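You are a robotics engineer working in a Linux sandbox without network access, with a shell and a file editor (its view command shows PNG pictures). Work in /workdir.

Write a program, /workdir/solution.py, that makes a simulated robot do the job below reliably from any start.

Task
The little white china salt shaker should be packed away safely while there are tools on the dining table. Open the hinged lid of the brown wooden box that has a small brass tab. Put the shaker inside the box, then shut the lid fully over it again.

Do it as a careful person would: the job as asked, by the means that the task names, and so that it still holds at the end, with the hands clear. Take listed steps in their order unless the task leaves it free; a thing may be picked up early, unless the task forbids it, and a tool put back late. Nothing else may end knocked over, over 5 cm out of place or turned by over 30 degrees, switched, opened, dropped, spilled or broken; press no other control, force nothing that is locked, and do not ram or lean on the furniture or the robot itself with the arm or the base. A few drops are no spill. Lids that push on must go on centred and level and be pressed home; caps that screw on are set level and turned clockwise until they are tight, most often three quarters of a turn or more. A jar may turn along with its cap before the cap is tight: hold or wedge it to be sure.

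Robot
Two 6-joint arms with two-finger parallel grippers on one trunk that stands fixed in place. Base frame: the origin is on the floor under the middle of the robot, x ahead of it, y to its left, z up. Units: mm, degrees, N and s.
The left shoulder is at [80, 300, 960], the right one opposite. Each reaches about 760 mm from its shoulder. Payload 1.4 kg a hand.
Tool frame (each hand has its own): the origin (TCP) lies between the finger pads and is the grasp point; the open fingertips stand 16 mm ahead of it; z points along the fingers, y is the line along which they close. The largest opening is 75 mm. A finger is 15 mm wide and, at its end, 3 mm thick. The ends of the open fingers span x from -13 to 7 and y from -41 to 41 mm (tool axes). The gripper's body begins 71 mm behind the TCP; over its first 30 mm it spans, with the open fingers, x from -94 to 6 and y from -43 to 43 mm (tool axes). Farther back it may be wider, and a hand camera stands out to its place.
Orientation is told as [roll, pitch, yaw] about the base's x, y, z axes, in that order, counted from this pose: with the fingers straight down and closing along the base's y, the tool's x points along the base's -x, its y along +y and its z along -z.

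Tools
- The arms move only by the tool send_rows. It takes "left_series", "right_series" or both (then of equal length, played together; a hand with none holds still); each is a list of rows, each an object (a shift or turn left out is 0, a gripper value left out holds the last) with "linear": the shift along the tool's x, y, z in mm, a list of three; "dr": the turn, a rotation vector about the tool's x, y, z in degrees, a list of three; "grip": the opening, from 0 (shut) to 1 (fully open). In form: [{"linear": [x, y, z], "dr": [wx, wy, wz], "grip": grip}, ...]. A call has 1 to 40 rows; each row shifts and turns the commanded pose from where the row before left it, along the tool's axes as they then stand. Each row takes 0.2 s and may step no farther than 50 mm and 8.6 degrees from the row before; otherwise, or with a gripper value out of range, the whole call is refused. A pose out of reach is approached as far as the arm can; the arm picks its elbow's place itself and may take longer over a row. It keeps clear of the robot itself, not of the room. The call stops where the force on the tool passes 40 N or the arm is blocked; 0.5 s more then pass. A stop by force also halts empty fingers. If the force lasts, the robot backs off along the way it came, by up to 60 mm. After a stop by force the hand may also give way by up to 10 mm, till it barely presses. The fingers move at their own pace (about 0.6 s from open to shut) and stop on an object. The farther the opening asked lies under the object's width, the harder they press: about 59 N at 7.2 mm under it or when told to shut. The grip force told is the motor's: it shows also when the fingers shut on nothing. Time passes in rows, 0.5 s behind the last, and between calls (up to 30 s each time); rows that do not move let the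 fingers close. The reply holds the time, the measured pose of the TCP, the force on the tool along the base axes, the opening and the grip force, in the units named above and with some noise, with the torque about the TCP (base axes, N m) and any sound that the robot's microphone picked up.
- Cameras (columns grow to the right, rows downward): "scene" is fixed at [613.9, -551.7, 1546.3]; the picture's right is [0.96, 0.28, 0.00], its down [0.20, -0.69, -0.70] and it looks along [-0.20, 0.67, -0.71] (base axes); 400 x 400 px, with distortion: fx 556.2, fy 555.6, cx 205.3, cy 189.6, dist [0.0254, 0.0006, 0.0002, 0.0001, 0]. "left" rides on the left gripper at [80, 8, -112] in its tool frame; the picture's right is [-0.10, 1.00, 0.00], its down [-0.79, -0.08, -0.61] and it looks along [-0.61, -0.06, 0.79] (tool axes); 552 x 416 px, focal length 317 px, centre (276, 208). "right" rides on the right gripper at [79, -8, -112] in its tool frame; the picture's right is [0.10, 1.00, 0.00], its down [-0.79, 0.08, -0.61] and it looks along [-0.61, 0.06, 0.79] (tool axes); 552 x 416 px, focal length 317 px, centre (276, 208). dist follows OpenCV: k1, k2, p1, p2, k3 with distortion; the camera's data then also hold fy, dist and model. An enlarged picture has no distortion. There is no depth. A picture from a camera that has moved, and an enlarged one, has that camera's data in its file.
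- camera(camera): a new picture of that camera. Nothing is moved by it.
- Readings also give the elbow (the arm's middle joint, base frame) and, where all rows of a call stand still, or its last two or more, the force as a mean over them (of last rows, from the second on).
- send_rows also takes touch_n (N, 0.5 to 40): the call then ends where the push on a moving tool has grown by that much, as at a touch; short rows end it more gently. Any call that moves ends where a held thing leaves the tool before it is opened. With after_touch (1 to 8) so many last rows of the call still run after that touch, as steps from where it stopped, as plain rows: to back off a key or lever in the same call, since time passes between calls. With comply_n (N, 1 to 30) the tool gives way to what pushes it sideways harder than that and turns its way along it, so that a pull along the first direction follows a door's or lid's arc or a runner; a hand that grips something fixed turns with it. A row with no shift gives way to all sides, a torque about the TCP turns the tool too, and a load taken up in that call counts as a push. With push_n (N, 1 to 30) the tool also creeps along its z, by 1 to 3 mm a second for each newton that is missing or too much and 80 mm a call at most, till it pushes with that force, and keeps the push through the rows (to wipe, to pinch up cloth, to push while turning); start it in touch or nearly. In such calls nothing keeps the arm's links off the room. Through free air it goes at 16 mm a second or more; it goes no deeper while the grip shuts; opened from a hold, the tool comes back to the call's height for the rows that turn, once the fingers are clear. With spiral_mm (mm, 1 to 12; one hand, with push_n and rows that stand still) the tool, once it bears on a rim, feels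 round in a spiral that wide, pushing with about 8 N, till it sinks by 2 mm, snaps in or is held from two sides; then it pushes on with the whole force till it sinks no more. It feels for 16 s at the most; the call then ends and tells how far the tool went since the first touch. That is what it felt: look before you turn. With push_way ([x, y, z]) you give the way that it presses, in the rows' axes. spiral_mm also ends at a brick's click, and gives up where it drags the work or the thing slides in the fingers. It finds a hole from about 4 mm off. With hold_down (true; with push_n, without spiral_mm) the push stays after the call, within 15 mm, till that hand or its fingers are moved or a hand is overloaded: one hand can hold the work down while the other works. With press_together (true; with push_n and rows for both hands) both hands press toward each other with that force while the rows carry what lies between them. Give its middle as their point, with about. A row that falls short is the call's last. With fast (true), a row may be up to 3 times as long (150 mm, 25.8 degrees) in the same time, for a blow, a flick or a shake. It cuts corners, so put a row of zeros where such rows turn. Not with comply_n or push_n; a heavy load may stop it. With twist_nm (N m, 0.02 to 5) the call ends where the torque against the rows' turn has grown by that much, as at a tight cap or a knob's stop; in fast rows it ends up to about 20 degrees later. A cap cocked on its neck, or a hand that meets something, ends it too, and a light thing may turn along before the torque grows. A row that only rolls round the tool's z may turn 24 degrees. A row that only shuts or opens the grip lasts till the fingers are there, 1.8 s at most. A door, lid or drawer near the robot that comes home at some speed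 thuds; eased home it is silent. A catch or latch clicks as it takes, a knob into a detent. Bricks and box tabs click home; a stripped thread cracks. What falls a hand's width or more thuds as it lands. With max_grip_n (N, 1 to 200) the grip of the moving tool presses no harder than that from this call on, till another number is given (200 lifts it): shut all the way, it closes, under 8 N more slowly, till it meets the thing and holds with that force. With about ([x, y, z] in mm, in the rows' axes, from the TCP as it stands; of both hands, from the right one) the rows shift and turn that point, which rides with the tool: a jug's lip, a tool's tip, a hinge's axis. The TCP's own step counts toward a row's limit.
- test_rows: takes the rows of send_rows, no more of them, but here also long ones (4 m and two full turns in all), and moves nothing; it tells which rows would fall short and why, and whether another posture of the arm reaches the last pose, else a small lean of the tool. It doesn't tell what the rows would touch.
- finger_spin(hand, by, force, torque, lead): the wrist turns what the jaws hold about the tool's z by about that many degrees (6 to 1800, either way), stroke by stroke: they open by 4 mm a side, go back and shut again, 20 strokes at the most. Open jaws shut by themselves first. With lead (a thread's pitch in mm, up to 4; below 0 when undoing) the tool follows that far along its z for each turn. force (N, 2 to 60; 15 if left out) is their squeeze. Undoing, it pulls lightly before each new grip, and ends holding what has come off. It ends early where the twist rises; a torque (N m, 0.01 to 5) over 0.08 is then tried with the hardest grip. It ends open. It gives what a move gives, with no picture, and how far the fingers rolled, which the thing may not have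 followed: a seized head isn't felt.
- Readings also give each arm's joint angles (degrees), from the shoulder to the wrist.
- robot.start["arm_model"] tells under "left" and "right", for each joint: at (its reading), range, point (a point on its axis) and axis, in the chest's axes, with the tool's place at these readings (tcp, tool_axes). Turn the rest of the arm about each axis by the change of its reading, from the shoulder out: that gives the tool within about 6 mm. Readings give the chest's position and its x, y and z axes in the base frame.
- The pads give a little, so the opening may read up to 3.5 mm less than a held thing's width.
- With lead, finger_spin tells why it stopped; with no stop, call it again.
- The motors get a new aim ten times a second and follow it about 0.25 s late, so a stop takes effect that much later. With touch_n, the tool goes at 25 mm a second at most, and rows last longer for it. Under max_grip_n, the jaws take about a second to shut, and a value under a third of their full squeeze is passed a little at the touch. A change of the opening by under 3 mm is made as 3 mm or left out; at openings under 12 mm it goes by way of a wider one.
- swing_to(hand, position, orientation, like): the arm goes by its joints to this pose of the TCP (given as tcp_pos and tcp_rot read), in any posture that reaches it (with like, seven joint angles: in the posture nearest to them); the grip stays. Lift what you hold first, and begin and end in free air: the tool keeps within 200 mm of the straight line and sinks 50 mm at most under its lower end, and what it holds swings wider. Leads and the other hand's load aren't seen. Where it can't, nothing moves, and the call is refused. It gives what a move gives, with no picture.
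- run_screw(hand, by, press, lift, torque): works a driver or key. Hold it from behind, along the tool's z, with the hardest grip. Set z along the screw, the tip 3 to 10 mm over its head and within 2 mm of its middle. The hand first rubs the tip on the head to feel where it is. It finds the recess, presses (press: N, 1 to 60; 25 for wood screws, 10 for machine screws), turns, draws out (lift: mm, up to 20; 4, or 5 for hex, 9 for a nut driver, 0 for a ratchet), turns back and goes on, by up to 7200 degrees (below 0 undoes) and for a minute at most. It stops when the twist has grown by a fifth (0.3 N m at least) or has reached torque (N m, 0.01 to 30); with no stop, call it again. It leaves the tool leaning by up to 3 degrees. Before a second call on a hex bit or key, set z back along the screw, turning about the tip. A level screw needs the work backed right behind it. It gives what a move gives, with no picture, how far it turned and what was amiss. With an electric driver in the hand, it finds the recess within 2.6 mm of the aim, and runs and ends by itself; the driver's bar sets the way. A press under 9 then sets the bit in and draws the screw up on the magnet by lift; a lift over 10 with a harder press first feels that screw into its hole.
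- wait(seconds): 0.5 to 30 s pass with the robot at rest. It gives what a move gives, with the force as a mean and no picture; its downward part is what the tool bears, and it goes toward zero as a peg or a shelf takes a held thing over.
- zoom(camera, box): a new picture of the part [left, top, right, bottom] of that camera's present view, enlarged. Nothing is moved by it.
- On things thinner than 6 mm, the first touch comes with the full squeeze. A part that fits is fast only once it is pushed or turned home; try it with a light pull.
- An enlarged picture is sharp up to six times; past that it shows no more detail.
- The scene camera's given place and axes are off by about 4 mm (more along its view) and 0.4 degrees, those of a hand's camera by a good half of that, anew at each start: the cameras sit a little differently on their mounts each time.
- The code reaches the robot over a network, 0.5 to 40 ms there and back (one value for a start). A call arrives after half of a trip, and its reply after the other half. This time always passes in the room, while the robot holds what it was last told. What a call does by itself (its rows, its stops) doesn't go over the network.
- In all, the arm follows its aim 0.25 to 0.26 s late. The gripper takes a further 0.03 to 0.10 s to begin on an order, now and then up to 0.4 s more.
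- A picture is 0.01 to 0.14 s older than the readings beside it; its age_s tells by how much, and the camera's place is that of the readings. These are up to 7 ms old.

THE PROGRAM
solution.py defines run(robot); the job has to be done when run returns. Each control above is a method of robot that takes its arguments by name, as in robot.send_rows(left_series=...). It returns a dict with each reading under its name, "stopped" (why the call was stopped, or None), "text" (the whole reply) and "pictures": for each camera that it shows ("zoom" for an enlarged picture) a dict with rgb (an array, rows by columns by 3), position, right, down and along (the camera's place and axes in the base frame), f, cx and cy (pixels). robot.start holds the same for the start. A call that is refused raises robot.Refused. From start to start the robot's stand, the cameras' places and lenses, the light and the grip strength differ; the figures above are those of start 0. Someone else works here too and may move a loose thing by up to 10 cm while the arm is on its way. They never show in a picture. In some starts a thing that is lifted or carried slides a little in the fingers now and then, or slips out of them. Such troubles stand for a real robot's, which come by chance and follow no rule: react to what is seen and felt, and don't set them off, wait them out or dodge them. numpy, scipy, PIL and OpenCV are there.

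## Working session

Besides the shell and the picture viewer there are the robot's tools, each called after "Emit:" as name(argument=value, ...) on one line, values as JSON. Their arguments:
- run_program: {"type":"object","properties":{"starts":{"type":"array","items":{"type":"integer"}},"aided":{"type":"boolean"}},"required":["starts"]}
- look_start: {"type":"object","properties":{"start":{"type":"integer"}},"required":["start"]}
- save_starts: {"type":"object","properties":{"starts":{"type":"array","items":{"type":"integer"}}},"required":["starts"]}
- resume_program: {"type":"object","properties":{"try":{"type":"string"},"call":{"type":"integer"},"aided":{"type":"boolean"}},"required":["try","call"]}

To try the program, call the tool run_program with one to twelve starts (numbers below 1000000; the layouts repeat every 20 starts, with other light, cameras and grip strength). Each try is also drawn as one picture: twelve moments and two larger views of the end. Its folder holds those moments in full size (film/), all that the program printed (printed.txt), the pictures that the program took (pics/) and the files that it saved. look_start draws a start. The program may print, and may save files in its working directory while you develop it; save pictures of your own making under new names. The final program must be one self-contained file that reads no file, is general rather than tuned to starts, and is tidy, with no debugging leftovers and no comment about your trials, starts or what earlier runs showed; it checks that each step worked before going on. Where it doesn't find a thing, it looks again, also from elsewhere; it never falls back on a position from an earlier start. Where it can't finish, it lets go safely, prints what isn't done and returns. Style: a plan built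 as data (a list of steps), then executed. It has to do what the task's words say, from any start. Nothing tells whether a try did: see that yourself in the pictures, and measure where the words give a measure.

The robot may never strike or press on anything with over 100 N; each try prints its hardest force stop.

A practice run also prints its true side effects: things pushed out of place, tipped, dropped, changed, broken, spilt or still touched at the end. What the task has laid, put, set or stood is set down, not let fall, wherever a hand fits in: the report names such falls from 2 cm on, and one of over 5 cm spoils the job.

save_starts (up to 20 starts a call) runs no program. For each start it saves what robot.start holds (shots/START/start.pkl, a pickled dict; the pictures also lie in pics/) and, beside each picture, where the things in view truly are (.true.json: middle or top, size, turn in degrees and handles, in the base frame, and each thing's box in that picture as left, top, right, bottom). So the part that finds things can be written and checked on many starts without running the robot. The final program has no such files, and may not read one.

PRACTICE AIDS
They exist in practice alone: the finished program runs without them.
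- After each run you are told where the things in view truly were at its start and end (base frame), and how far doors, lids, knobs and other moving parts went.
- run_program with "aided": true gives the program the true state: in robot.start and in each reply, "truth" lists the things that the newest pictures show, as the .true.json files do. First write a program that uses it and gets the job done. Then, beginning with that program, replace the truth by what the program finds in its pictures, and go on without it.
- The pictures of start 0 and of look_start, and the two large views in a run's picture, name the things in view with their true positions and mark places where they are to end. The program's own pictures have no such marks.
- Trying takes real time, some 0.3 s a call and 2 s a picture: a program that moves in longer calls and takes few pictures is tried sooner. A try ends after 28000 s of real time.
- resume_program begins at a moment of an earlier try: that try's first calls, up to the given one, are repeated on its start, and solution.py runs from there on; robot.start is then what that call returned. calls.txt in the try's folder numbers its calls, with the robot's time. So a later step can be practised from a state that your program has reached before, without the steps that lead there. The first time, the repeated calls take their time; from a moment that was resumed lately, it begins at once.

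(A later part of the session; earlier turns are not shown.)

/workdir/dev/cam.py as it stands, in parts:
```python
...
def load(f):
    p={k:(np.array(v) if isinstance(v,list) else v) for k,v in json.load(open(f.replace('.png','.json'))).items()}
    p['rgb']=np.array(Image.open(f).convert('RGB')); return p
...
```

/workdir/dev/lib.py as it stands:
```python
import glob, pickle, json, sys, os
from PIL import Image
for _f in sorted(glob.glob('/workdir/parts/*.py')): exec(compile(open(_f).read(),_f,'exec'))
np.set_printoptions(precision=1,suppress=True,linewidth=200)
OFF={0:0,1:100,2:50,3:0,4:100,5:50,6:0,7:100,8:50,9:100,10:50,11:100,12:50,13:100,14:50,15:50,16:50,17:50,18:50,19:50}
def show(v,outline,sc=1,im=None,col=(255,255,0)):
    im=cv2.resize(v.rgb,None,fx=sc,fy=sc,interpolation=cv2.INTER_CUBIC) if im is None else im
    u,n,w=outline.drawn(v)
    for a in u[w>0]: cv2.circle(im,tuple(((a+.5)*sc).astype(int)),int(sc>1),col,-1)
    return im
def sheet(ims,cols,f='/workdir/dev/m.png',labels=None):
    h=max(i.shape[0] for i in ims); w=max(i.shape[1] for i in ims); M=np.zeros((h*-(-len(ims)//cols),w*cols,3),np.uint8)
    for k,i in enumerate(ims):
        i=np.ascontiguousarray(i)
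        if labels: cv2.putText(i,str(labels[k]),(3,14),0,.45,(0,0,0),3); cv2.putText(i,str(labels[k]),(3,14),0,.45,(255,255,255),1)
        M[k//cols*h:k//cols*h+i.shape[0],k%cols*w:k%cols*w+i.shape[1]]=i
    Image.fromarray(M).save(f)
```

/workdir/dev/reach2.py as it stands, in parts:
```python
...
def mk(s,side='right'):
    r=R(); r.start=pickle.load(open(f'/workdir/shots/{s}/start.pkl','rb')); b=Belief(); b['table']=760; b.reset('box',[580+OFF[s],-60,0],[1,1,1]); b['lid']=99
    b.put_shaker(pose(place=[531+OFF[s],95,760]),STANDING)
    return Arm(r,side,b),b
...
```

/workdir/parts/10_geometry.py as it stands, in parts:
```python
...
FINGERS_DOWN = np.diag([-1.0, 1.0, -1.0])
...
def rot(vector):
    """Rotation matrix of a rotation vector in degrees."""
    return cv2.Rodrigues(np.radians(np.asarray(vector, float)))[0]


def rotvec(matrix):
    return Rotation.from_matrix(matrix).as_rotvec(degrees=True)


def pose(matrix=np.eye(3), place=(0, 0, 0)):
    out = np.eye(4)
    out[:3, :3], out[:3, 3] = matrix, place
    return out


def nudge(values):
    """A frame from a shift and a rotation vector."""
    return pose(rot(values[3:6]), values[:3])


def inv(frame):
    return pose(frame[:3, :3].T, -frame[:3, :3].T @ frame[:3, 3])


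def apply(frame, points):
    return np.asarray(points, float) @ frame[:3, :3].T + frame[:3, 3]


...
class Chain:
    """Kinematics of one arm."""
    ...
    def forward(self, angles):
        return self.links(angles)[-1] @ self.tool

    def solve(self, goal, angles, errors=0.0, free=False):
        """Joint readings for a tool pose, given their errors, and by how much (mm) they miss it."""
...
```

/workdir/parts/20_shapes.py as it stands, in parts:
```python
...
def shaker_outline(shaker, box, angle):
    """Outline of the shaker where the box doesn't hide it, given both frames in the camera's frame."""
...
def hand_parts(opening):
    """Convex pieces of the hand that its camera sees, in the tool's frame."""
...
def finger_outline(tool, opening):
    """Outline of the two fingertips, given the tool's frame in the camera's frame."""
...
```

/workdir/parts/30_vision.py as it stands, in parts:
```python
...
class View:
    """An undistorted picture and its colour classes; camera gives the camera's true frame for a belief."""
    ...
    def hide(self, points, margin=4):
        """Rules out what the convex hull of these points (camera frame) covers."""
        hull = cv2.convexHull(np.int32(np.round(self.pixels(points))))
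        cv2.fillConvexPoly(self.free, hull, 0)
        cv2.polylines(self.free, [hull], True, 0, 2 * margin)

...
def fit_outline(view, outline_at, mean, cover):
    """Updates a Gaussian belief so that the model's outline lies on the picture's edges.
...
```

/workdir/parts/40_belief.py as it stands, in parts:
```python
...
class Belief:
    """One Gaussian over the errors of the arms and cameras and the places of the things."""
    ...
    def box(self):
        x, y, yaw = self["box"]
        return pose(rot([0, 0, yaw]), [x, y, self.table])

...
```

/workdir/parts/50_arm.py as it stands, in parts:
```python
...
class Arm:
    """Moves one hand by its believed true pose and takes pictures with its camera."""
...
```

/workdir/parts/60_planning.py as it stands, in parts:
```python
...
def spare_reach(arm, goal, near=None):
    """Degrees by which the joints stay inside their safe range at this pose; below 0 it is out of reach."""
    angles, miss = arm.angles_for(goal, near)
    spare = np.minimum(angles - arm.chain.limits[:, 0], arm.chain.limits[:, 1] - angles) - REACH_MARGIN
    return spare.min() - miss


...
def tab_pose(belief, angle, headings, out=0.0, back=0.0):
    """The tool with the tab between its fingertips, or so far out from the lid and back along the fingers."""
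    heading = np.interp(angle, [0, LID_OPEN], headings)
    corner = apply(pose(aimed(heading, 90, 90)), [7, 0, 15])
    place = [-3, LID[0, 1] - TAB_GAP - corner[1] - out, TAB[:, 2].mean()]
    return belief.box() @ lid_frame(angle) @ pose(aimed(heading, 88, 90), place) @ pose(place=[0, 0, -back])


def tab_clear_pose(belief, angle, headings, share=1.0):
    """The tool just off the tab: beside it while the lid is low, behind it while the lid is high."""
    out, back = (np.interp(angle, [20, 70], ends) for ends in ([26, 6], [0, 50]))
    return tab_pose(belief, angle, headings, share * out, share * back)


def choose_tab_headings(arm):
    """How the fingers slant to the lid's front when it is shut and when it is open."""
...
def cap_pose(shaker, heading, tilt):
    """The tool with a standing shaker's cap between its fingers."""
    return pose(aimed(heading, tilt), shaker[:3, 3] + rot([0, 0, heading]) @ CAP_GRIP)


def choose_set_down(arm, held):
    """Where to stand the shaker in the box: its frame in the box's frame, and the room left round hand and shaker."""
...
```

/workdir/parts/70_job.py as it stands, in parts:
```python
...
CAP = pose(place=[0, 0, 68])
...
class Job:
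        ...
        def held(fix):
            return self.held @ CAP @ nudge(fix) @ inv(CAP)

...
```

```bash
cd /workdir
cat > dev/heldpos.py <<'P'
# heldpos.py RUNPREFIX : TCP in the shaker's frame in the first picture after each grip on the cap
exec(open('/workdir/dev/lib.py').read())
import re
class R: pass
for d in sorted(sum((glob.glob('/workdir/runs/'+p+'*') for p in sys.argv[1:]),[])):
    log,fits=pickle.load(open(d+'/log.pkl','rb')); tr=open(d+'/trace.txt').read()
    r=R(); r.start=log[0][2]; a=Arm(r,'right',Belief())
    cal=[f for f in fits if f[0]=='calibrate'][0]; v=View(log[cal[1]][2]['pictures']['right']); v.cloth[:]=0
    op=[o['right_gripper_width'] for n,k,o in log[:cal[1]] if 'right_gripper_width' in o][-1]
    fix=fit_outline(v,lambda s:finger_outline(inv(a.told_mount@nudge(s)),op),np.zeros(6),np.diag([3,3,3,.3,.3,.3])**2)[0]; mount=a.told_mount@nudge(fix)
    H=[f for f in fits if f[0]=='see_held']
    if not H: continue
    tilt=int(re.findall(r'choose_grasp \(-?\d+, (\d+)',tr)[-1]); i=H[0][1]
    op=[(o['right_gripper_width'],o['right_gripper_force']) for n,k,o in log[:i] if 'right_gripper_width' in o][-1]
    v=View(log[i][2]['pictures']['right'])
    for p in hand_parts(op[0]): v.hide(apply(inv(mount),p))
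    h0=inv(cap_pose(np.eye(4),0,tilt)); held=lambda f:h0@CAP@nudge(f)@inv(CAP)
    f,c,sh=fit_outline(v,lambda f:shaker_outline(inv(mount)@held(f),pose(place=[0,0,-900]),0),np.zeros(6),np.diag([6,1,6,1,4,.1])**2)
    T=inv(held(f)); print(d[-12:],tilt,op,'tcp',T[:3,3],'tilt',round(np.degrees(np.arccos(-T[2,2]))),f'{sh:.2f}','mount',fix[:3])
P
python3 dev/heldpos.py 013 016; python3 - <<'P'
import pickle,numpy as np
log,f=pickle.load(open('/workdir/runs/016_start21/log.pkl','rb'))
for i in range(84,98):
    n,k,o=log[i]; print(i,n,o.get('right_tcp_pos'),o.get('right_tcp_rot'),np.round(np.sum([r.get('linear',[0]*3) for r in k['right_series']],0),1) if n=='send_rows' else '')
P
```

```text
/013_start10 45 (28.6, 50.6) tcp [-1.8 -0.1 73.9] tilt 44 0.88 mount [-1.8 -0.9 -2.2]
/013_start11 55 (27.8, 56.9) tcp [-0.1  0.  75.2] tilt 52 0.97 mount [-1.6 -1.3 -1. ]
/013_start12 50 (28.8, 54.8) tcp [-3.  -0.6 73.7] tilt 49 0.91 mount [ 0.3 -2.8 -3. ]
/013_start14 55 (28.5, 59.7) tcp [-1.5 -0.4 71.3] tilt 53 0.94 mount [-0.  -0.6 -2.1]
/013_start15 50 (28.9, 56.0) tcp [-1.  -0.1 72.9] tilt 49 0.91 mount [1.9 0.4 3. ]
/013_start16 45 (28.8, 56.6) tcp [ 2.   0.2 73. ] tilt 44 0.88 mount [2.6 2.  4.3]
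/013_start17 50 (28.9, 50.0) tcp [-0.8 -0.2 73. ] tilt 49 0.94 mount [1.5 0.5 1. ]
/013_start18 55 (29.0, 53.0) tcp [-3.5  0.  72.8] tilt 54 0.85 mount [2.2 0.6 1.1]
/013_start19 45 (28.6, 53.9) tcp [-0.4  0.1 76.5] tilt 44 0.89 mount [ 1.  -0.5 -0.3]
s/013_start6 40 (28.9, 58.4) tcp [ 0.6  0.1 73.2] tilt 39 0.89 mount [ 1.4 -1.2  0.5]
s/013_start9 55 (28.9, 56.2) tcp [-2.  -0.5 72.2] tilt 53 0.94 mount [-0.3 -2.   1. ]
/016_start11 70 (26.8, 7.3) tcp [-1.9 -0.4 77.3] tilt 68 0.85 mount [-1.6 -1.3 -1. ]
/016_start21 55 (25.8, 7.1) tcp [ 2.  -0.4 79.1] tilt 53 0.92 mount [-1.2 -0.3 -3. ]
/016_start23 40 (29.2, 10.0) tcp [-1.3 -0.  74.7] tilt 39 0.87 mount [-0.6 -2.1  1. ]
/016_start24 55 (29.2, 10.3) tcp [-2.7 -0.5 73. ] tilt 53 0.95 mount [-0.4 -0.9 -1.3]
/016_start27 60 (29.0, 10.3) tcp [-2.2 -0.4 71.2] tilt 57 0.92 mount [-0.1 -0.4  2. ]
s/016_start4 55 (29.3, 10.4) tcp [-2.5 -0.2 70. ] tilt 53 0.92 mount [ 1.1 -0.9  2. ]
s/016_start6 55 (29.3, 11.3) tcp [-2.5 -0.2 73. ] tilt 53 0.93 mount [ 1.4 -1.2  0.5]
84 wait [623.0, 93.5, 846.2] [6.5, -56.6, 24.0] 
85 camera None None 
86 send_rows [630.8, 99.2, 841.3] [6.3, -56.2, 24.1] [-0.1  1.2 10.9]
87 send_rows [630.0, 98.9, 838.0] [5.8, -56.0, 24.3] [-9.7  1.5 -4.6]
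88 send_rows [629.5, 99.6, 836.8] [5.9, -56.2, 24.5] [-2.2  1.6 -0.9]
89 send_rows [630.4, 98.5, 838.7] [6.2, -56.2, 24.1] [-3.1 -0.4 -1.6]
90 send_rows [630.2, 100.5, 839.6] [6.2, -56.6, 24.2] [-1.6  0.8 -0.5]
91 wait [630.1, 100.6, 839.6] [6.2, -56.6, 24.2] 
92 camera None None 
93 send_rows [633.3, 102.6, 852.8] [6.4, -57.4, 23.7] [7.1 0.7 4.3]
94 send_rows [627.4, 100.1, 834.0] [6.0, -55.5, 24.3] [11.6  1.1  3.6]
95 send_rows [630.3, 101.8, 841.6] [6.2, -56.6, 24.0] [-23.4   1.9  -7.1]
96 send_rows [632.1, 103.9, 849.4] [6.5, -57.6, 23.8] [0 0 0]
97 wait [632.1, 104.0, 849.5] [6.5, -57.6, 23.8] 
```

```bash
cd /workdir && cat > dev/band.py <<'P'
exec(open('/workdir/dev/lib.py').read())
np.set_printoptions(precision=2)
def series(d,side='right'):
    log,fits=pickle.load(open(glob.glob('/workdir/runs/'+d+'/log.pkl')[0],'rb')); ch=Chain(log[0][2],side)
    def rd(o): return pose(Rotation.from_euler('xyz',o[side+'_tcp_rot'],degrees=True).as_matrix()@FINGERS_DOWN,o[side+'_tcp_pos'])
    C=rd(log[0][2]); out=[]; qc=ch.home
    for i,(n,k,o) in enumerate(log):
        if side+'_tcp_pos' not in o: continue
        for r in k.get(side+'_series',[]): C=C@pose(rot(r.get('dr',[0,0,0])),r.get('linear',[0,0,0]))
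        q0=np.array(o[side+'_joint angles'])[Chain.JOINTS]; q=ch.solve(rd(o),q0,free=True)[0]
        if o.get('stopped'): C=rd(o)
        qc=ch.solve(C,q)[0]; out.append((i,n,o['clock'],q,qc))
    return out
if __name__=='__main__':
  for d in sys.argv[1:]:
    S=series(d); P=[[[],[]] for _ in range(6)]; creep=[]
    for a,b,c in zip(S,S[1:],S[2:]):
        if b[1]=='send_rows' and c[1]=='wait':
            creep.append(np.abs(c[3]-b[3]))
            for j in range(6):
                mv=c[3][j]-a[3][j]
                if 0.15<abs(mv)<6 and np.abs(c[3]-a[3]).max()<8: P[j][int(mv>0)].append(c[4][j]-c[3][j])
    print(d,' '.join(f'j{j}[{np.median(p[0]):.2f}±{np.std(p[0]):.2f} {np.median(p[1]):.2f}±{np.std(p[1]):.2f}]' for j,p in enumerate(P)),'creep90',np.percentile(creep,90,axis=0))
P
python3 dev/band.py 016_start21 016_start4 016_start23 013_start19 013_start16 017_start15 2>/dev/null; python3 - <<'P'
__name__='x'
exec(open('/workdir/dev/band.py').read())
S=series('016_start21'); q0=[s for s in S if s[0]==84][0][3]
for i,n,t,q,qc in S:
    if 79<=i<=97: print(i,n[:4],t,'q',q-q0,'cmd',qc-q0)
print(q0)
P
```

```text
016_start21 j0[-0.29±0.00 0.27±0.13] j1[-0.96±0.36 0.58±0.41] j2[-0.57±0.51 0.44±0.13] j3[-0.09±0.35 0.61±0.72] j4[0.08±0.00 0.29±0.28] j5[-0.09±0.00 0.29±0.14] creep90 [0.06 0.07 0.1  0.15 0.12 0.08]
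016_start4 j0[-0.17±0.01 0.27±0.08] j1[-1.10±0.13 0.77±0.20] j2[-0.38±0.20 0.38±0.56] j3[-0.46±0.87 0.32±0.16] j4[-0.23±0.10 0.27±0.23] j5[nan±nan 0.26±0.03] creep90 [0.04 0.13 0.24 0.21 0.12 0.05]
016_start23 j0[-0.23±0.08 0.23±0.00] j1[-0.93±0.25 0.58±0.19] j2[-0.37±0.35 0.35±0.15] j3[-0.82±0.48 -0.09±0.33] j4[0.03±0.20 0.22±0.13] j5[-0.09±0.12 0.15±0.05] creep90 [0.04 0.1  0.14 0.16 0.12 0.05]
013_start19 j0[-0.19±0.11 0.24±0.12] j1[-1.09±0.07 0.74±0.20] j2[-0.07±0.83 0.34±0.26] j3[-0.39±0.32 0.27±0.57] j4[-0.13±0.28 0.37±0.18] j5[-0.36±0.21 0.33±0.03] creep90 [0.05 0.06 0.1  0.13 0.13 0.07]
013_start16 j0[-0.23±0.03 0.22±0.04] j1[-1.09±0.23 0.62±0.20] j2[-0.41±0.40 0.30±0.25] j3[-0.53±0.50 0.26±0.43] j4[-0.05±0.14 0.03±0.32] j5[-0.11±0.18 0.22±0.09] creep90 [0.06 0.08 0.11 0.16 0.13 0.06]
017_start15 j0[-0.14±0.12 0.09±0.01] j1[nan±nan 0.92±0.17] j2[-0.52±0.32 0.09±0.40] j3[0.19±0.35 0.23±0.35] j4[-0.15±0.12 -0.02±0.13] j5[-0.14±0.15 0.11±0.15] creep90 [0.06 0.06 0.13 0.17 0.1  0.05]
80 send 95.3 q [ 0.42 -7.81 11.24 -3.31  0.2   0.03] cmd [ 0.11 -6.72 10.19 -2.42 -0.11 -0.04]
81 wait 96.6 q [ 0.39 -7.83 11.19 -3.23  0.26  0.06] cmd [ 0.11 -6.72 10.19 -2.42 -0.11 -0.04]
83 send 98.5 q [ 0.   -0.07  0.17 -0.1   0.    0.  ] cmd [-0.12  1.07 -1.35  1.4  -0.15 -0.09]
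84 wait 99.8 q [0. 0. 0. 0. 0. 0.] cmd [-0.12  1.07 -1.35  1.4  -0.15 -0.09]
86 send 102.0 q [ 0.03  4.87 -8.87  4.41  0.1   0.03] cmd [ 0.12  5.69 -9.32  4.91  0.63 -0.1 ]
87 send 102.7 q [ 0.15  5.   -8.54  4.2   0.51  0.02] cmd [ 0.22  4.32 -8.13  3.85  0.77 -0.2 ]
88 send 103.4 q [ 0.18  4.82 -7.75  3.38  0.28 -0.11] cmd [ 0.21  3.84 -7.37  3.07  0.21 -0.25]
89 send 104.2 q [ 0.03  4.7  -7.93  3.66  0.2   0.03] cmd [ 0.13  3.54 -7.44  3.27  0.17  0.12]
90 send 104.9 q [ 0.2   4.65 -7.75  3.14  0.3   0.  ] cmd [ 0.23  3.36 -7.29  3.04  0.36 -0.04]
91 wait 106.2 q [ 0.21  4.64 -7.73  3.13  0.31  0.01] cmd [ 0.23  3.36 -7.29  3.04  0.36 -0.04]
93 send 108.0 q [  0.27   4.7  -10.3    4.84   0.66   0.17] cmd [ 0.44  5.24 -9.93  4.91  0.95  0.42]
94 send 109.3 q [ 0.32  5.16 -8.27  4.25  0.39  0.19] cmd [ 0.53  5.55 -8.54  4.14  0.58  0.4 ]
95 send 110.2 q [ 0.34  4.92 -8.77  3.89  0.58  0.19] cmd [ 0.58  4.39 -9.78  3.95  0.88  0.29]
96 send 113.8 q [ 0.4   4.5  -8.99  3.52  0.61  0.16] cmd [ 0.58  4.4  -9.78  3.96  0.88  0.29]
97 wait 115.1 q [ 0.41  4.52 -9.05  3.56  0.62  0.16] cmd [ 0.58  4.4  -9.78  3.96  0.88  0.29]
[35.28 66.64 48.56  8.   92.94  6.19]
```

```bash
cd /workdir
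cat > /tmp/t.py <<'P'
__name__='x'
exec(open('/workdir/dev/reach2.py').read())
a,B=mk(1)
q=a.chain.home
for e in (22,10,2):
    best=0
    ang=np.array([0,70,e,0,90,0.]); print('elbow',e,np.linalg.norm(a.chain.forward(ang)[:3,3]-[80,-300,960]))
for x,y in [(680,-60),(720,-60),(750,-60),(780,-60),(750,-30),(773,-22),(760,-100),(640,-130),(540,-130),(530,-60)]:
    B['box']=[x,y,0]; h=choose_tab_headings(a)
    print(x,y,h,[round(spare_reach(a,tab_pose(B,t,h))) for t in (0,25,50,75,90,100)],[round(spare_reach(a,tab_clear_pose(B,t,h))) for t in (0,100)],end=' | ')
    for tilt in (50,60,70):
        held=inv(cap_pose(np.eye(4),0,tilt)); spot,room=choose_set_down(a,held)
        if spot is not None: print(tilt,round(room,1),spot[:2,3],round(rotvec(spot[:3,:3])[2]),round(spare_reach(a,B.box()@spot@inv(held))),end='; ')
    print()
P
python3 /tmp/t.py
```

```text
Traceback (most recent call last):
  File "/tmp/t.py", line 3, in <module>
    a,B=mk(1)
        ~~^^^
  File "<string>", line 5, in mk
NameError: name 'STANDING' is not defined. Did you mean: 'ROUNDING'?
```

View /workdir/runs/016_start31/film.png

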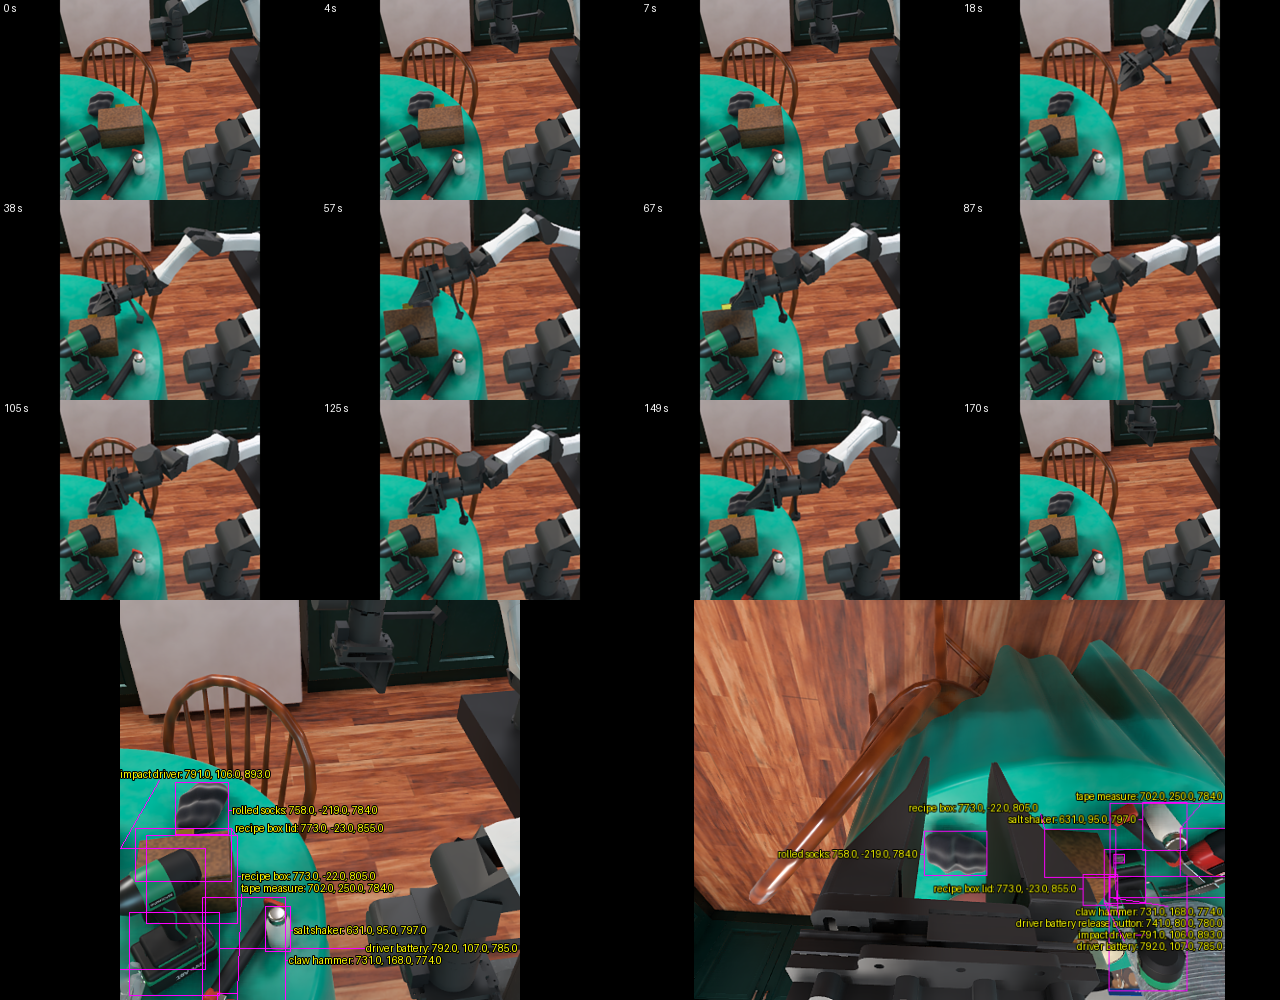

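```bash
cd /workdir && ls && wc -l parts/*.py && cat dev/build.sh && cat parts/10_geometry.py parts/20_shapes.py
```

```text
dev
parts
pics
runs
shots
solution.py
start0
  122 parts/10_geometry.py
  181 parts/20_shapes.py
  177 parts/30_vision.py
  121 parts/40_belief.py
   89 parts/45_search.py
  117 parts/50_arm.py
  135 parts/60_planning.py
  371 parts/70_job.py
   45 parts/80_plan.py
 1358 total
#!/bin/bash
# build.sh [extra files]: concatenates parts (and dev extras) into solution.py
cd /workdir
python3 - "$@" <<'P'
import sys,glob
fs=sorted(glob.glob('parts/*.py'))+sys.argv[1:]
open('solution.py','w').write('\n\n\n'.join(open(f).read().strip('\n') for f in fs)+'\n')
P
python3 -c "exec(open('/workdir/solution.py').read())"
import collections
import contextlib
import functools
import itertools

import cv2
import numpy as np
from scipy.spatial.transform import Rotation

# ---------------------------------------------------------------- geometry

FINGERS_DOWN = np.diag([-1.0, 1.0, -1.0])
UP = np.array([0.0, 0.0, 1.0])


def rot(vector):
    """Rotation matrix of a rotation vector in degrees."""
    return cv2.Rodrigues(np.radians(np.asarray(vector, float)))[0]


def rotvec(matrix):
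    return Rotation.from_matrix(matrix).as_rotvec(degrees=True)


def pose(matrix=np.eye(3), place=(0, 0, 0)):
    out = np.eye(4)
    out[:3, :3], out[:3, 3] = matrix, place
    return out


def nudge(values):
    """A frame from a shift and a rotation vector."""
    return pose(rot(values[3:6]), values[:3])


def inv(frame):
    return pose(frame[:3, :3].T, -frame[:3, :3].T @ frame[:3, 3])


def apply(frame, points):
    return np.asarray(points, float) @ frame[:3, :3].T + frame[:3, 3]


def shifted(frame, by):
    """The same frame moved along the base axes."""
    return pose(frame[:3, :3], frame[:3, 3] + by)


def unit(vectors):
    return vectors / (np.linalg.norm(vectors, axis=-1, keepdims=True) + 1e-12)


def difference(a, b):
    """Shift (mm) and turn (degrees), in base axes, that lead from frame a to frame b."""
    return np.r_[b[:3, 3] - a[:3, 3], rotvec(b[:3, :3] @ a[:3, :3].T)]


def between(a, b, share):
    step = difference(a, b) * share
    return pose(rot(step[3:]) @ a[:3, :3], a[:3, 3] + step[:3])


def steps_between(a, b, pace):
    """How many steps lead from frame a to frame b, each of at most pace mm and a sixth as many degrees."""
    step = difference(a, b)
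    return max(1, int(np.ceil(max(np.linalg.norm(step[:3]), 6 * np.linalg.norm(step[3:])) / pace)))


def aimed(heading, tilt, roll=0.0):
    """Tool axes with the fingers tilted up from straight down toward a heading."""
    return rot([0, 0, heading]) @ rot([0, -tilt, 0]) @ FINGERS_DOWN @ rot([0, 0, roll])


def grid(*axes):
    return np.stack(np.meshgrid(*axes, indexing="ij"), -1).reshape(-1, len(axes)).astype(float)


class Chain:
    """Kinematics of one arm."""

    JOINTS = [0, 1, 3, 4, 5, 6]
    STRETCHED_ELBOW = 22.0

    def __init__(self, start, side):
        model = start["arm_model"][side]
        chest = pose(np.array(start["chest axes"]).T, start["chest position"])
        self.home = np.array(model["at"])[self.JOINTS]
        self.limits = np.array(model["range"])[self.JOINTS] + [1.0, -1.0]
        self.limits[2, 0] = self.STRETCHED_ELBOW
        self.points = apply(chest, np.array(model["point"])[self.JOINTS])
        self.axes = unit(np.array(model["axis"])[self.JOINTS] @ chest[:3, :3].T)
        axes = Rotation.from_matrix(np.array(model["tool_axes"]).T).as_matrix()
        self.tool = chest @ pose(axes, model["tcp"])

    def links(self, angles):
        frames = [np.eye(4)]
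        for point, axis, turn in zip(self.points, self.axes, angles - self.home):
            matrix = rot(axis * turn)
            frames.append(frames[-1] @ pose(matrix, point - matrix @ point))
        return np.array(frames[1:])

    def forward(self, angles):
        return self.links(angles)[-1] @ self.tool

    def solve(self, goal, angles, errors=0.0, free=False):
        """Joint readings for a tool pose, given their errors, and by how much (mm) they miss it."""
        weight = np.array([1, 1, 1, 4, 4, 4])
        low, high = (angles - 1, angles + 1) if free else self.limits.T
        for _ in range(25):
            links = self.links(angles + errors)
            tool = links[-1] @ self.tool
            miss = difference(tool, goal) * weight
            if np.linalg.norm(miss) < 0.02:
                break
            axes = np.einsum("nij,nj->ni", links[:, :3, :3], self.axes)
            points = np.einsum("nij,nj->ni", links[:, :3, :3], self.points) + links[:, :3, 3]
            jacobian = np.c_[np.radians(np.cross(axes, tool[:3, 3] - points)), axes].T * weight[:, None]
            step = np.linalg.solve(jacobian.T @ jacobian + 0.02 * np.eye(6), jacobian.T @ miss)
            angles = np.clip(angles + step * min(1, 25 / np.abs(step).max()), low, high)
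        return angles, np.linalg.norm(miss)


# ---------------------------------------------------------------- shapes

TABLE_HEIGHT = 750.0

# The box's frame: origin under its middle, x along the hinge, the tab toward -y.
BODY = np.array([[-75, -50, 0], [75, 50, 90.0]])
HOLLOW = np.array([[-71, -46, 5.5], [71, 46, 90.0]])
LID = np.array([[-75, -50, 91], [75, 50, 99.2]])
TAB = np.array([[-16, -66.3, 92.5], [16, -50, 98]])
LABEL = np.array([[-42, -50.3, 24], [42, -50.3, 49.5]])
HINGE = np.array([0, 50, 99.0])
LID_OPEN = 100.0
ROUNDING = 1.5
EDGE_NOISE = 2.5


def lid_frame(angle):
    """Carries the shut lid to this opening angle, in the box's frame."""
    matrix = rot([-angle, 0, 0])
    return pose(matrix, HINGE - matrix @ HINGE)


def walls():
    blocks = []
    for axis, end in ((0, 0), (0, 1), (1, 0), (1, 1), (2, 0)):
        block = BODY.copy()
        block[1 - end, axis] = HOLLOW[end, axis]
        blocks.append(block)
    return blocks


def block_edges(block, rounding, step=4.0):
    """Rows of (point on the rounding's axis, one face normal, the other, piece of edge) along a block's edges."""
    inner, axes, rows = block + [[rounding], [-rounding]], np.eye(3), []
    for k in range(3):
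        i, j, length = (k + 1) % 3, (k + 2) % 3, np.ptp(inner[:, k])
        count = int(np.ceil(length / step))
        for a, b, share in grid([0, 1], [0, 1], (np.arange(count) + 0.5) / max(count, 1)):
            point = np.zeros(3)
            point[[i, j, k]] = inner[int(a), i], inner[int(b), j], inner[0, k] + share * length
            rows.append([point, axes[i] * (2 * a - 1), axes[j] * (2 * b - 1), axes[k] * length / count])
    return np.array(rows)


def blocked(eye, points, blocks):
    """Which points are hidden from the eye by any of these blocks."""
    blocks = np.array(blocks) + [[0.9], [-0.9]]
    crossing = (blocks[:, :, None] - eye) / (points - eye + 1e-9)
    enter, leave = crossing.min(1).max(2), crossing.max(1).min(2)
    return ((enter < leave) & (enter < 1) & (leave > 0)).any(0)


def edge_contour(edges, eye, rounding):
    """Where rounded edges show from the eye: points, directions, outward normals and weights."""
    centre, first, second, along = edges.transpose(1, 0, 2)
    sight, corner = eye - centre, (first + second) / 2 ** 0.5
    facing = 1 * ((sight * first).sum(1) > rounding) + ((sight * second).sum(1) > rounding)
    rim = unit(np.cross(along, sight))
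    rim *= np.sign((rim * corner).sum(1))[:, None]
    outward = np.where(facing[:, None] == 1, rim, corner)
    return centre + rounding * outward, along, outward, np.array([0, 1, 0.15])[facing]


WALLS = walls()
BODY_EDGES = block_edges(BODY, ROUNDING)
LID_EDGES = np.vstack([block_edges(LID, ROUNDING, 2.5), block_edges(TAB, ROUNDING, 2)])
LABEL_EDGES = block_edges(LABEL, 0)
LABEL_EDGES = LABEL_EDGES[LABEL_EDGES[:, 1:3, 1].sum(1) < 0]
MOUTH_EDGES = block_edges(HOLLOW, 0)
MOUTH_EDGES = MOUTH_EDGES[MOUTH_EDGES[:, 1:3, 2].sum(1) > 0] * [[1, 1, 1], [-1, -1, 1], [-1, -1, 1], [1, 1, 1]]


def behind_box(eye, points, angle):
    """Which points (box frame) the box or its lid hides from the eye."""
    to_lid = inv(lid_frame(angle))
    return blocked(eye, points, WALLS) | blocked(apply(to_lid, eye), apply(to_lid, points), [LID, TAB])


def box_outline(box, angle):
    """Outline of the box, given its frame in the camera's frame and its lid's angle."""
    eye, lid = inv(box)[:3, 3], lid_frame(angle)
    points, along, outward, weight = edge_contour(LID_EDGES, apply(inv(lid), eye), ROUNDING)
    seam = (LID_EDGES[:, 0, 2] < LID[:, 2].mean()) & (LID_EDGES[:, 0, 1] > LID[0, 1]) & (LID_EDGES[:, 1:3, 2].sum(1) < 0)
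    parts = [(apply(lid, points), along @ lid[:3, :3].T, outward @ lid[:3, :3].T, weight * ~(seam & (angle < 8)))]
    points, along, outward, weight = edge_contour(BODY_EDGES, eye, ROUNDING)
    top = BODY_EDGES[:, 1:3, 2].sum(1) > 0
    # Seen at a slant, the varnish mirrors the tablecloth and the edges near the foot fade.
    squareness = (BODY_EDGES[:, 1:3] * unit(eye - points)[:, None]).sum(2).max(1)
    weight *= np.where(points[:, 2] < 5, 0.1 + 0.9 * ramp(squareness, 0.15, 0.45), 1)
    parts.append((points, along, outward, np.where(top, (weight > 0) * 0.5 * (angle > 8), weight)))
    points, along, outward, weight = edge_contour(MOUTH_EDGES, eye, 0)
    parts.append((points, along, outward, (weight > 0) * 0.5 * (angle > 8)))
    points, first, second, along = LABEL_EDGES.transpose(1, 0, 2)
    facing = unit(eye - LABEL.mean(0))[1] < -0.08
    parts.append((points, along, (first + second) * [1, 0, 1], np.full(len(points), 1.0 * facing)))
    points, along, outward, weight = map(np.concatenate, zip(*parts))
    weight *= ~behind_box(eye, points, angle)
    pale = np.arange(len(points)) >= len(points) - len(LABEL_EDGES)
    return Outline(apply(box, points), along @ box[:3, :3].T, outward @ box[:3, :3].T, weight, pale)


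# The shaker's frame: origin under its foot, z up its axis. Its profile is a list of (radius, height).
SHAKER = np.array([[0, 0], [18, 0], [18.9, 2], [20, 51.3], [14, 61.7], [14.7, 62.2], [14.7, 72], [13.3, 74.6], [11, 75],
                   [0, 75]])
SHAKER_RADIUS = 19.3
SHAKER_MIDDLE = 27.0
SHAKER_HULL = np.array([[r * np.cos(a), r * np.sin(a), z] for a in np.arange(12) * np.pi / 6
                        for r, z in ((19, 0), (19.3, 17), (19.7, 34), (20, 51), (15, 63), (15, 75))])


def shaker_outline(shaker, box, angle):
    """Outline of the shaker where the box doesn't hide it, given both frames in the camera's frame."""
    eye = inv(shaker)[:3, 3]
    distance, bearing = np.hypot(*eye[:2]), np.arctan2(eye[1], eye[0])
    normals = unit(np.diff(SHAKER, axis=0))[:, ::-1] * [1, -1]
    limits = (SHAKER[:-1, 0] - normals[:, 1] * (eye[2] - SHAKER[:-1, 1]) / (normals[:, 0] + 1e-9)) / distance
    rows = []
    for k, (a, b) in enumerate(zip(SHAKER, SHAKER[1:])):
        count = int((b[1] - a[1]) / 2.2)
        for side, share in grid([-1, 1], (np.arange(count) + 0.5) / max(count, 1)):
            turn = side * np.arccos(np.clip(limits[k], -1, 1))
            rows.append([*(a + share * (b - a)), turn, 0, *(b - a) / count, *normals[k], abs(limits[k]) < 1])
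        for turn in np.radians(np.arange(5, 360, 10)) if k else ():
            rim = (np.cos(turn) > limits[k - 1]) != (np.cos(turn) > limits[k])
            rows.append([*a, turn, np.radians(10) * a[0], 0, 0, *unit(normals[k - 1] + normals[k]), 0.7 * rim])
    radius, height, turn, around, *slope, out, up, weight = np.array(rows).T
    radial = np.c_[np.cos(bearing + turn), np.sin(bearing + turn), 0 * turn]
    points = radius[:, None] * radial + height[:, None] * UP
    along = around[:, None] * np.cross(UP, radial) + slope[0][:, None] * radial + slope[1][:, None] * UP
    probes = points + np.arange(2, 50, 4)[:, None, None] * unit(eye - points)
    inside = np.hypot(probes[..., 0], probes[..., 1]) < np.interp(probes[..., 2], *SHAKER.T[::-1]) - 1.2
    outward = out[:, None] * radial + up[:, None] * UP
    hidden = inside.any(0) | behind_box(inv(box)[:3, 3], apply(inv(box) @ shaker, points), angle)
    turned = shaker[:3, :3].T
    return Outline(apply(shaker, points), along @ turned, outward @ turned, weight * ~hidden, height < 56)


def hand_parts(opening):
    """Convex pieces of the hand that its camera sees, in the tool's frame."""
    parts = [grid([7, -94], [-55, 55], [-57, -100])]
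    for side in (-1, 1):
        inner = opening / 2
        tip = grid([7, -13], [inner, inner + 4], [17])
        base = grid([7, -90], [inner, inner + 33], [-62])
        parts.append(np.vstack([tip, base]) * [1, side, 1])
    return parts


def hand_cloud(opening):
    """Points on the fingers, the gripper's body and its camera, in the tool's frame."""
    depth = np.arange(-16, 76, 4.0)
    thick = np.interp(depth, [-16, 8, 27, 48], [3, 6.5, 13, 19.5])
    back = np.interp(depth, [-16, -9, 8, 42, 60], [-6, -12, -25, -58, -92])
    parts = [np.c_[7 + share * (back - 7), side * (opening / 2 + outer * thick), -depth]
             for share, side, outer in grid([0, 0.3, 1], [-1, 1], [0, 1])]
    parts.append(grid([6, -94], np.linspace(-43, 43, 9), [-72, -82, -92]))
    parts.append(grid([-14, -74], [-25, 0, 25], np.arange(-105, -280, -15)))
    parts.append(grid(np.arange(-10, 80, 5), [-12, 12], [-117, -129]))
    parts.append(grid([70, 87, 104], [-20, 0, 20], [-105, -122, -139]))
    return np.vstack(parts)


FINGER_PROFILE = np.array([[-23.5, 0, -8], [-11, 0, 8.9], [-5, 0, 14.9], [6, 0, 14.8], [6, 2.9, 13.3], [6, 6.4, -8],
                           [6, 13.1, -27]])


def finger_outline(tool, opening):
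    """Outline of the two fingertips, given the tool's frame in the camera's frame."""
    points, along, outward = [], [], []
    for side in (-1, 1):
        corners = (FINGER_PROFILE + [0, opening / 2, 0]) * [1, side, 1]
        middle = np.array([-5, side * (opening / 2 + 3), -15])
        for a, b, count in zip(corners, corners[1:], (8, 4, 4, 2, 8, 6)):
            line = a + (b - a) * ((np.arange(count) + 0.5) / count)[:, None]
            points.append(line)
            along.append(np.tile((b - a) / count, (count, 1)))
            outward.append(unit(line - middle))
    points, along, outward = map(np.concatenate, (points, along, outward))
    return Outline(apply(tool, points), along @ tool[:3, :3].T, outward @ tool[:3, :3].T, 1.5)
```

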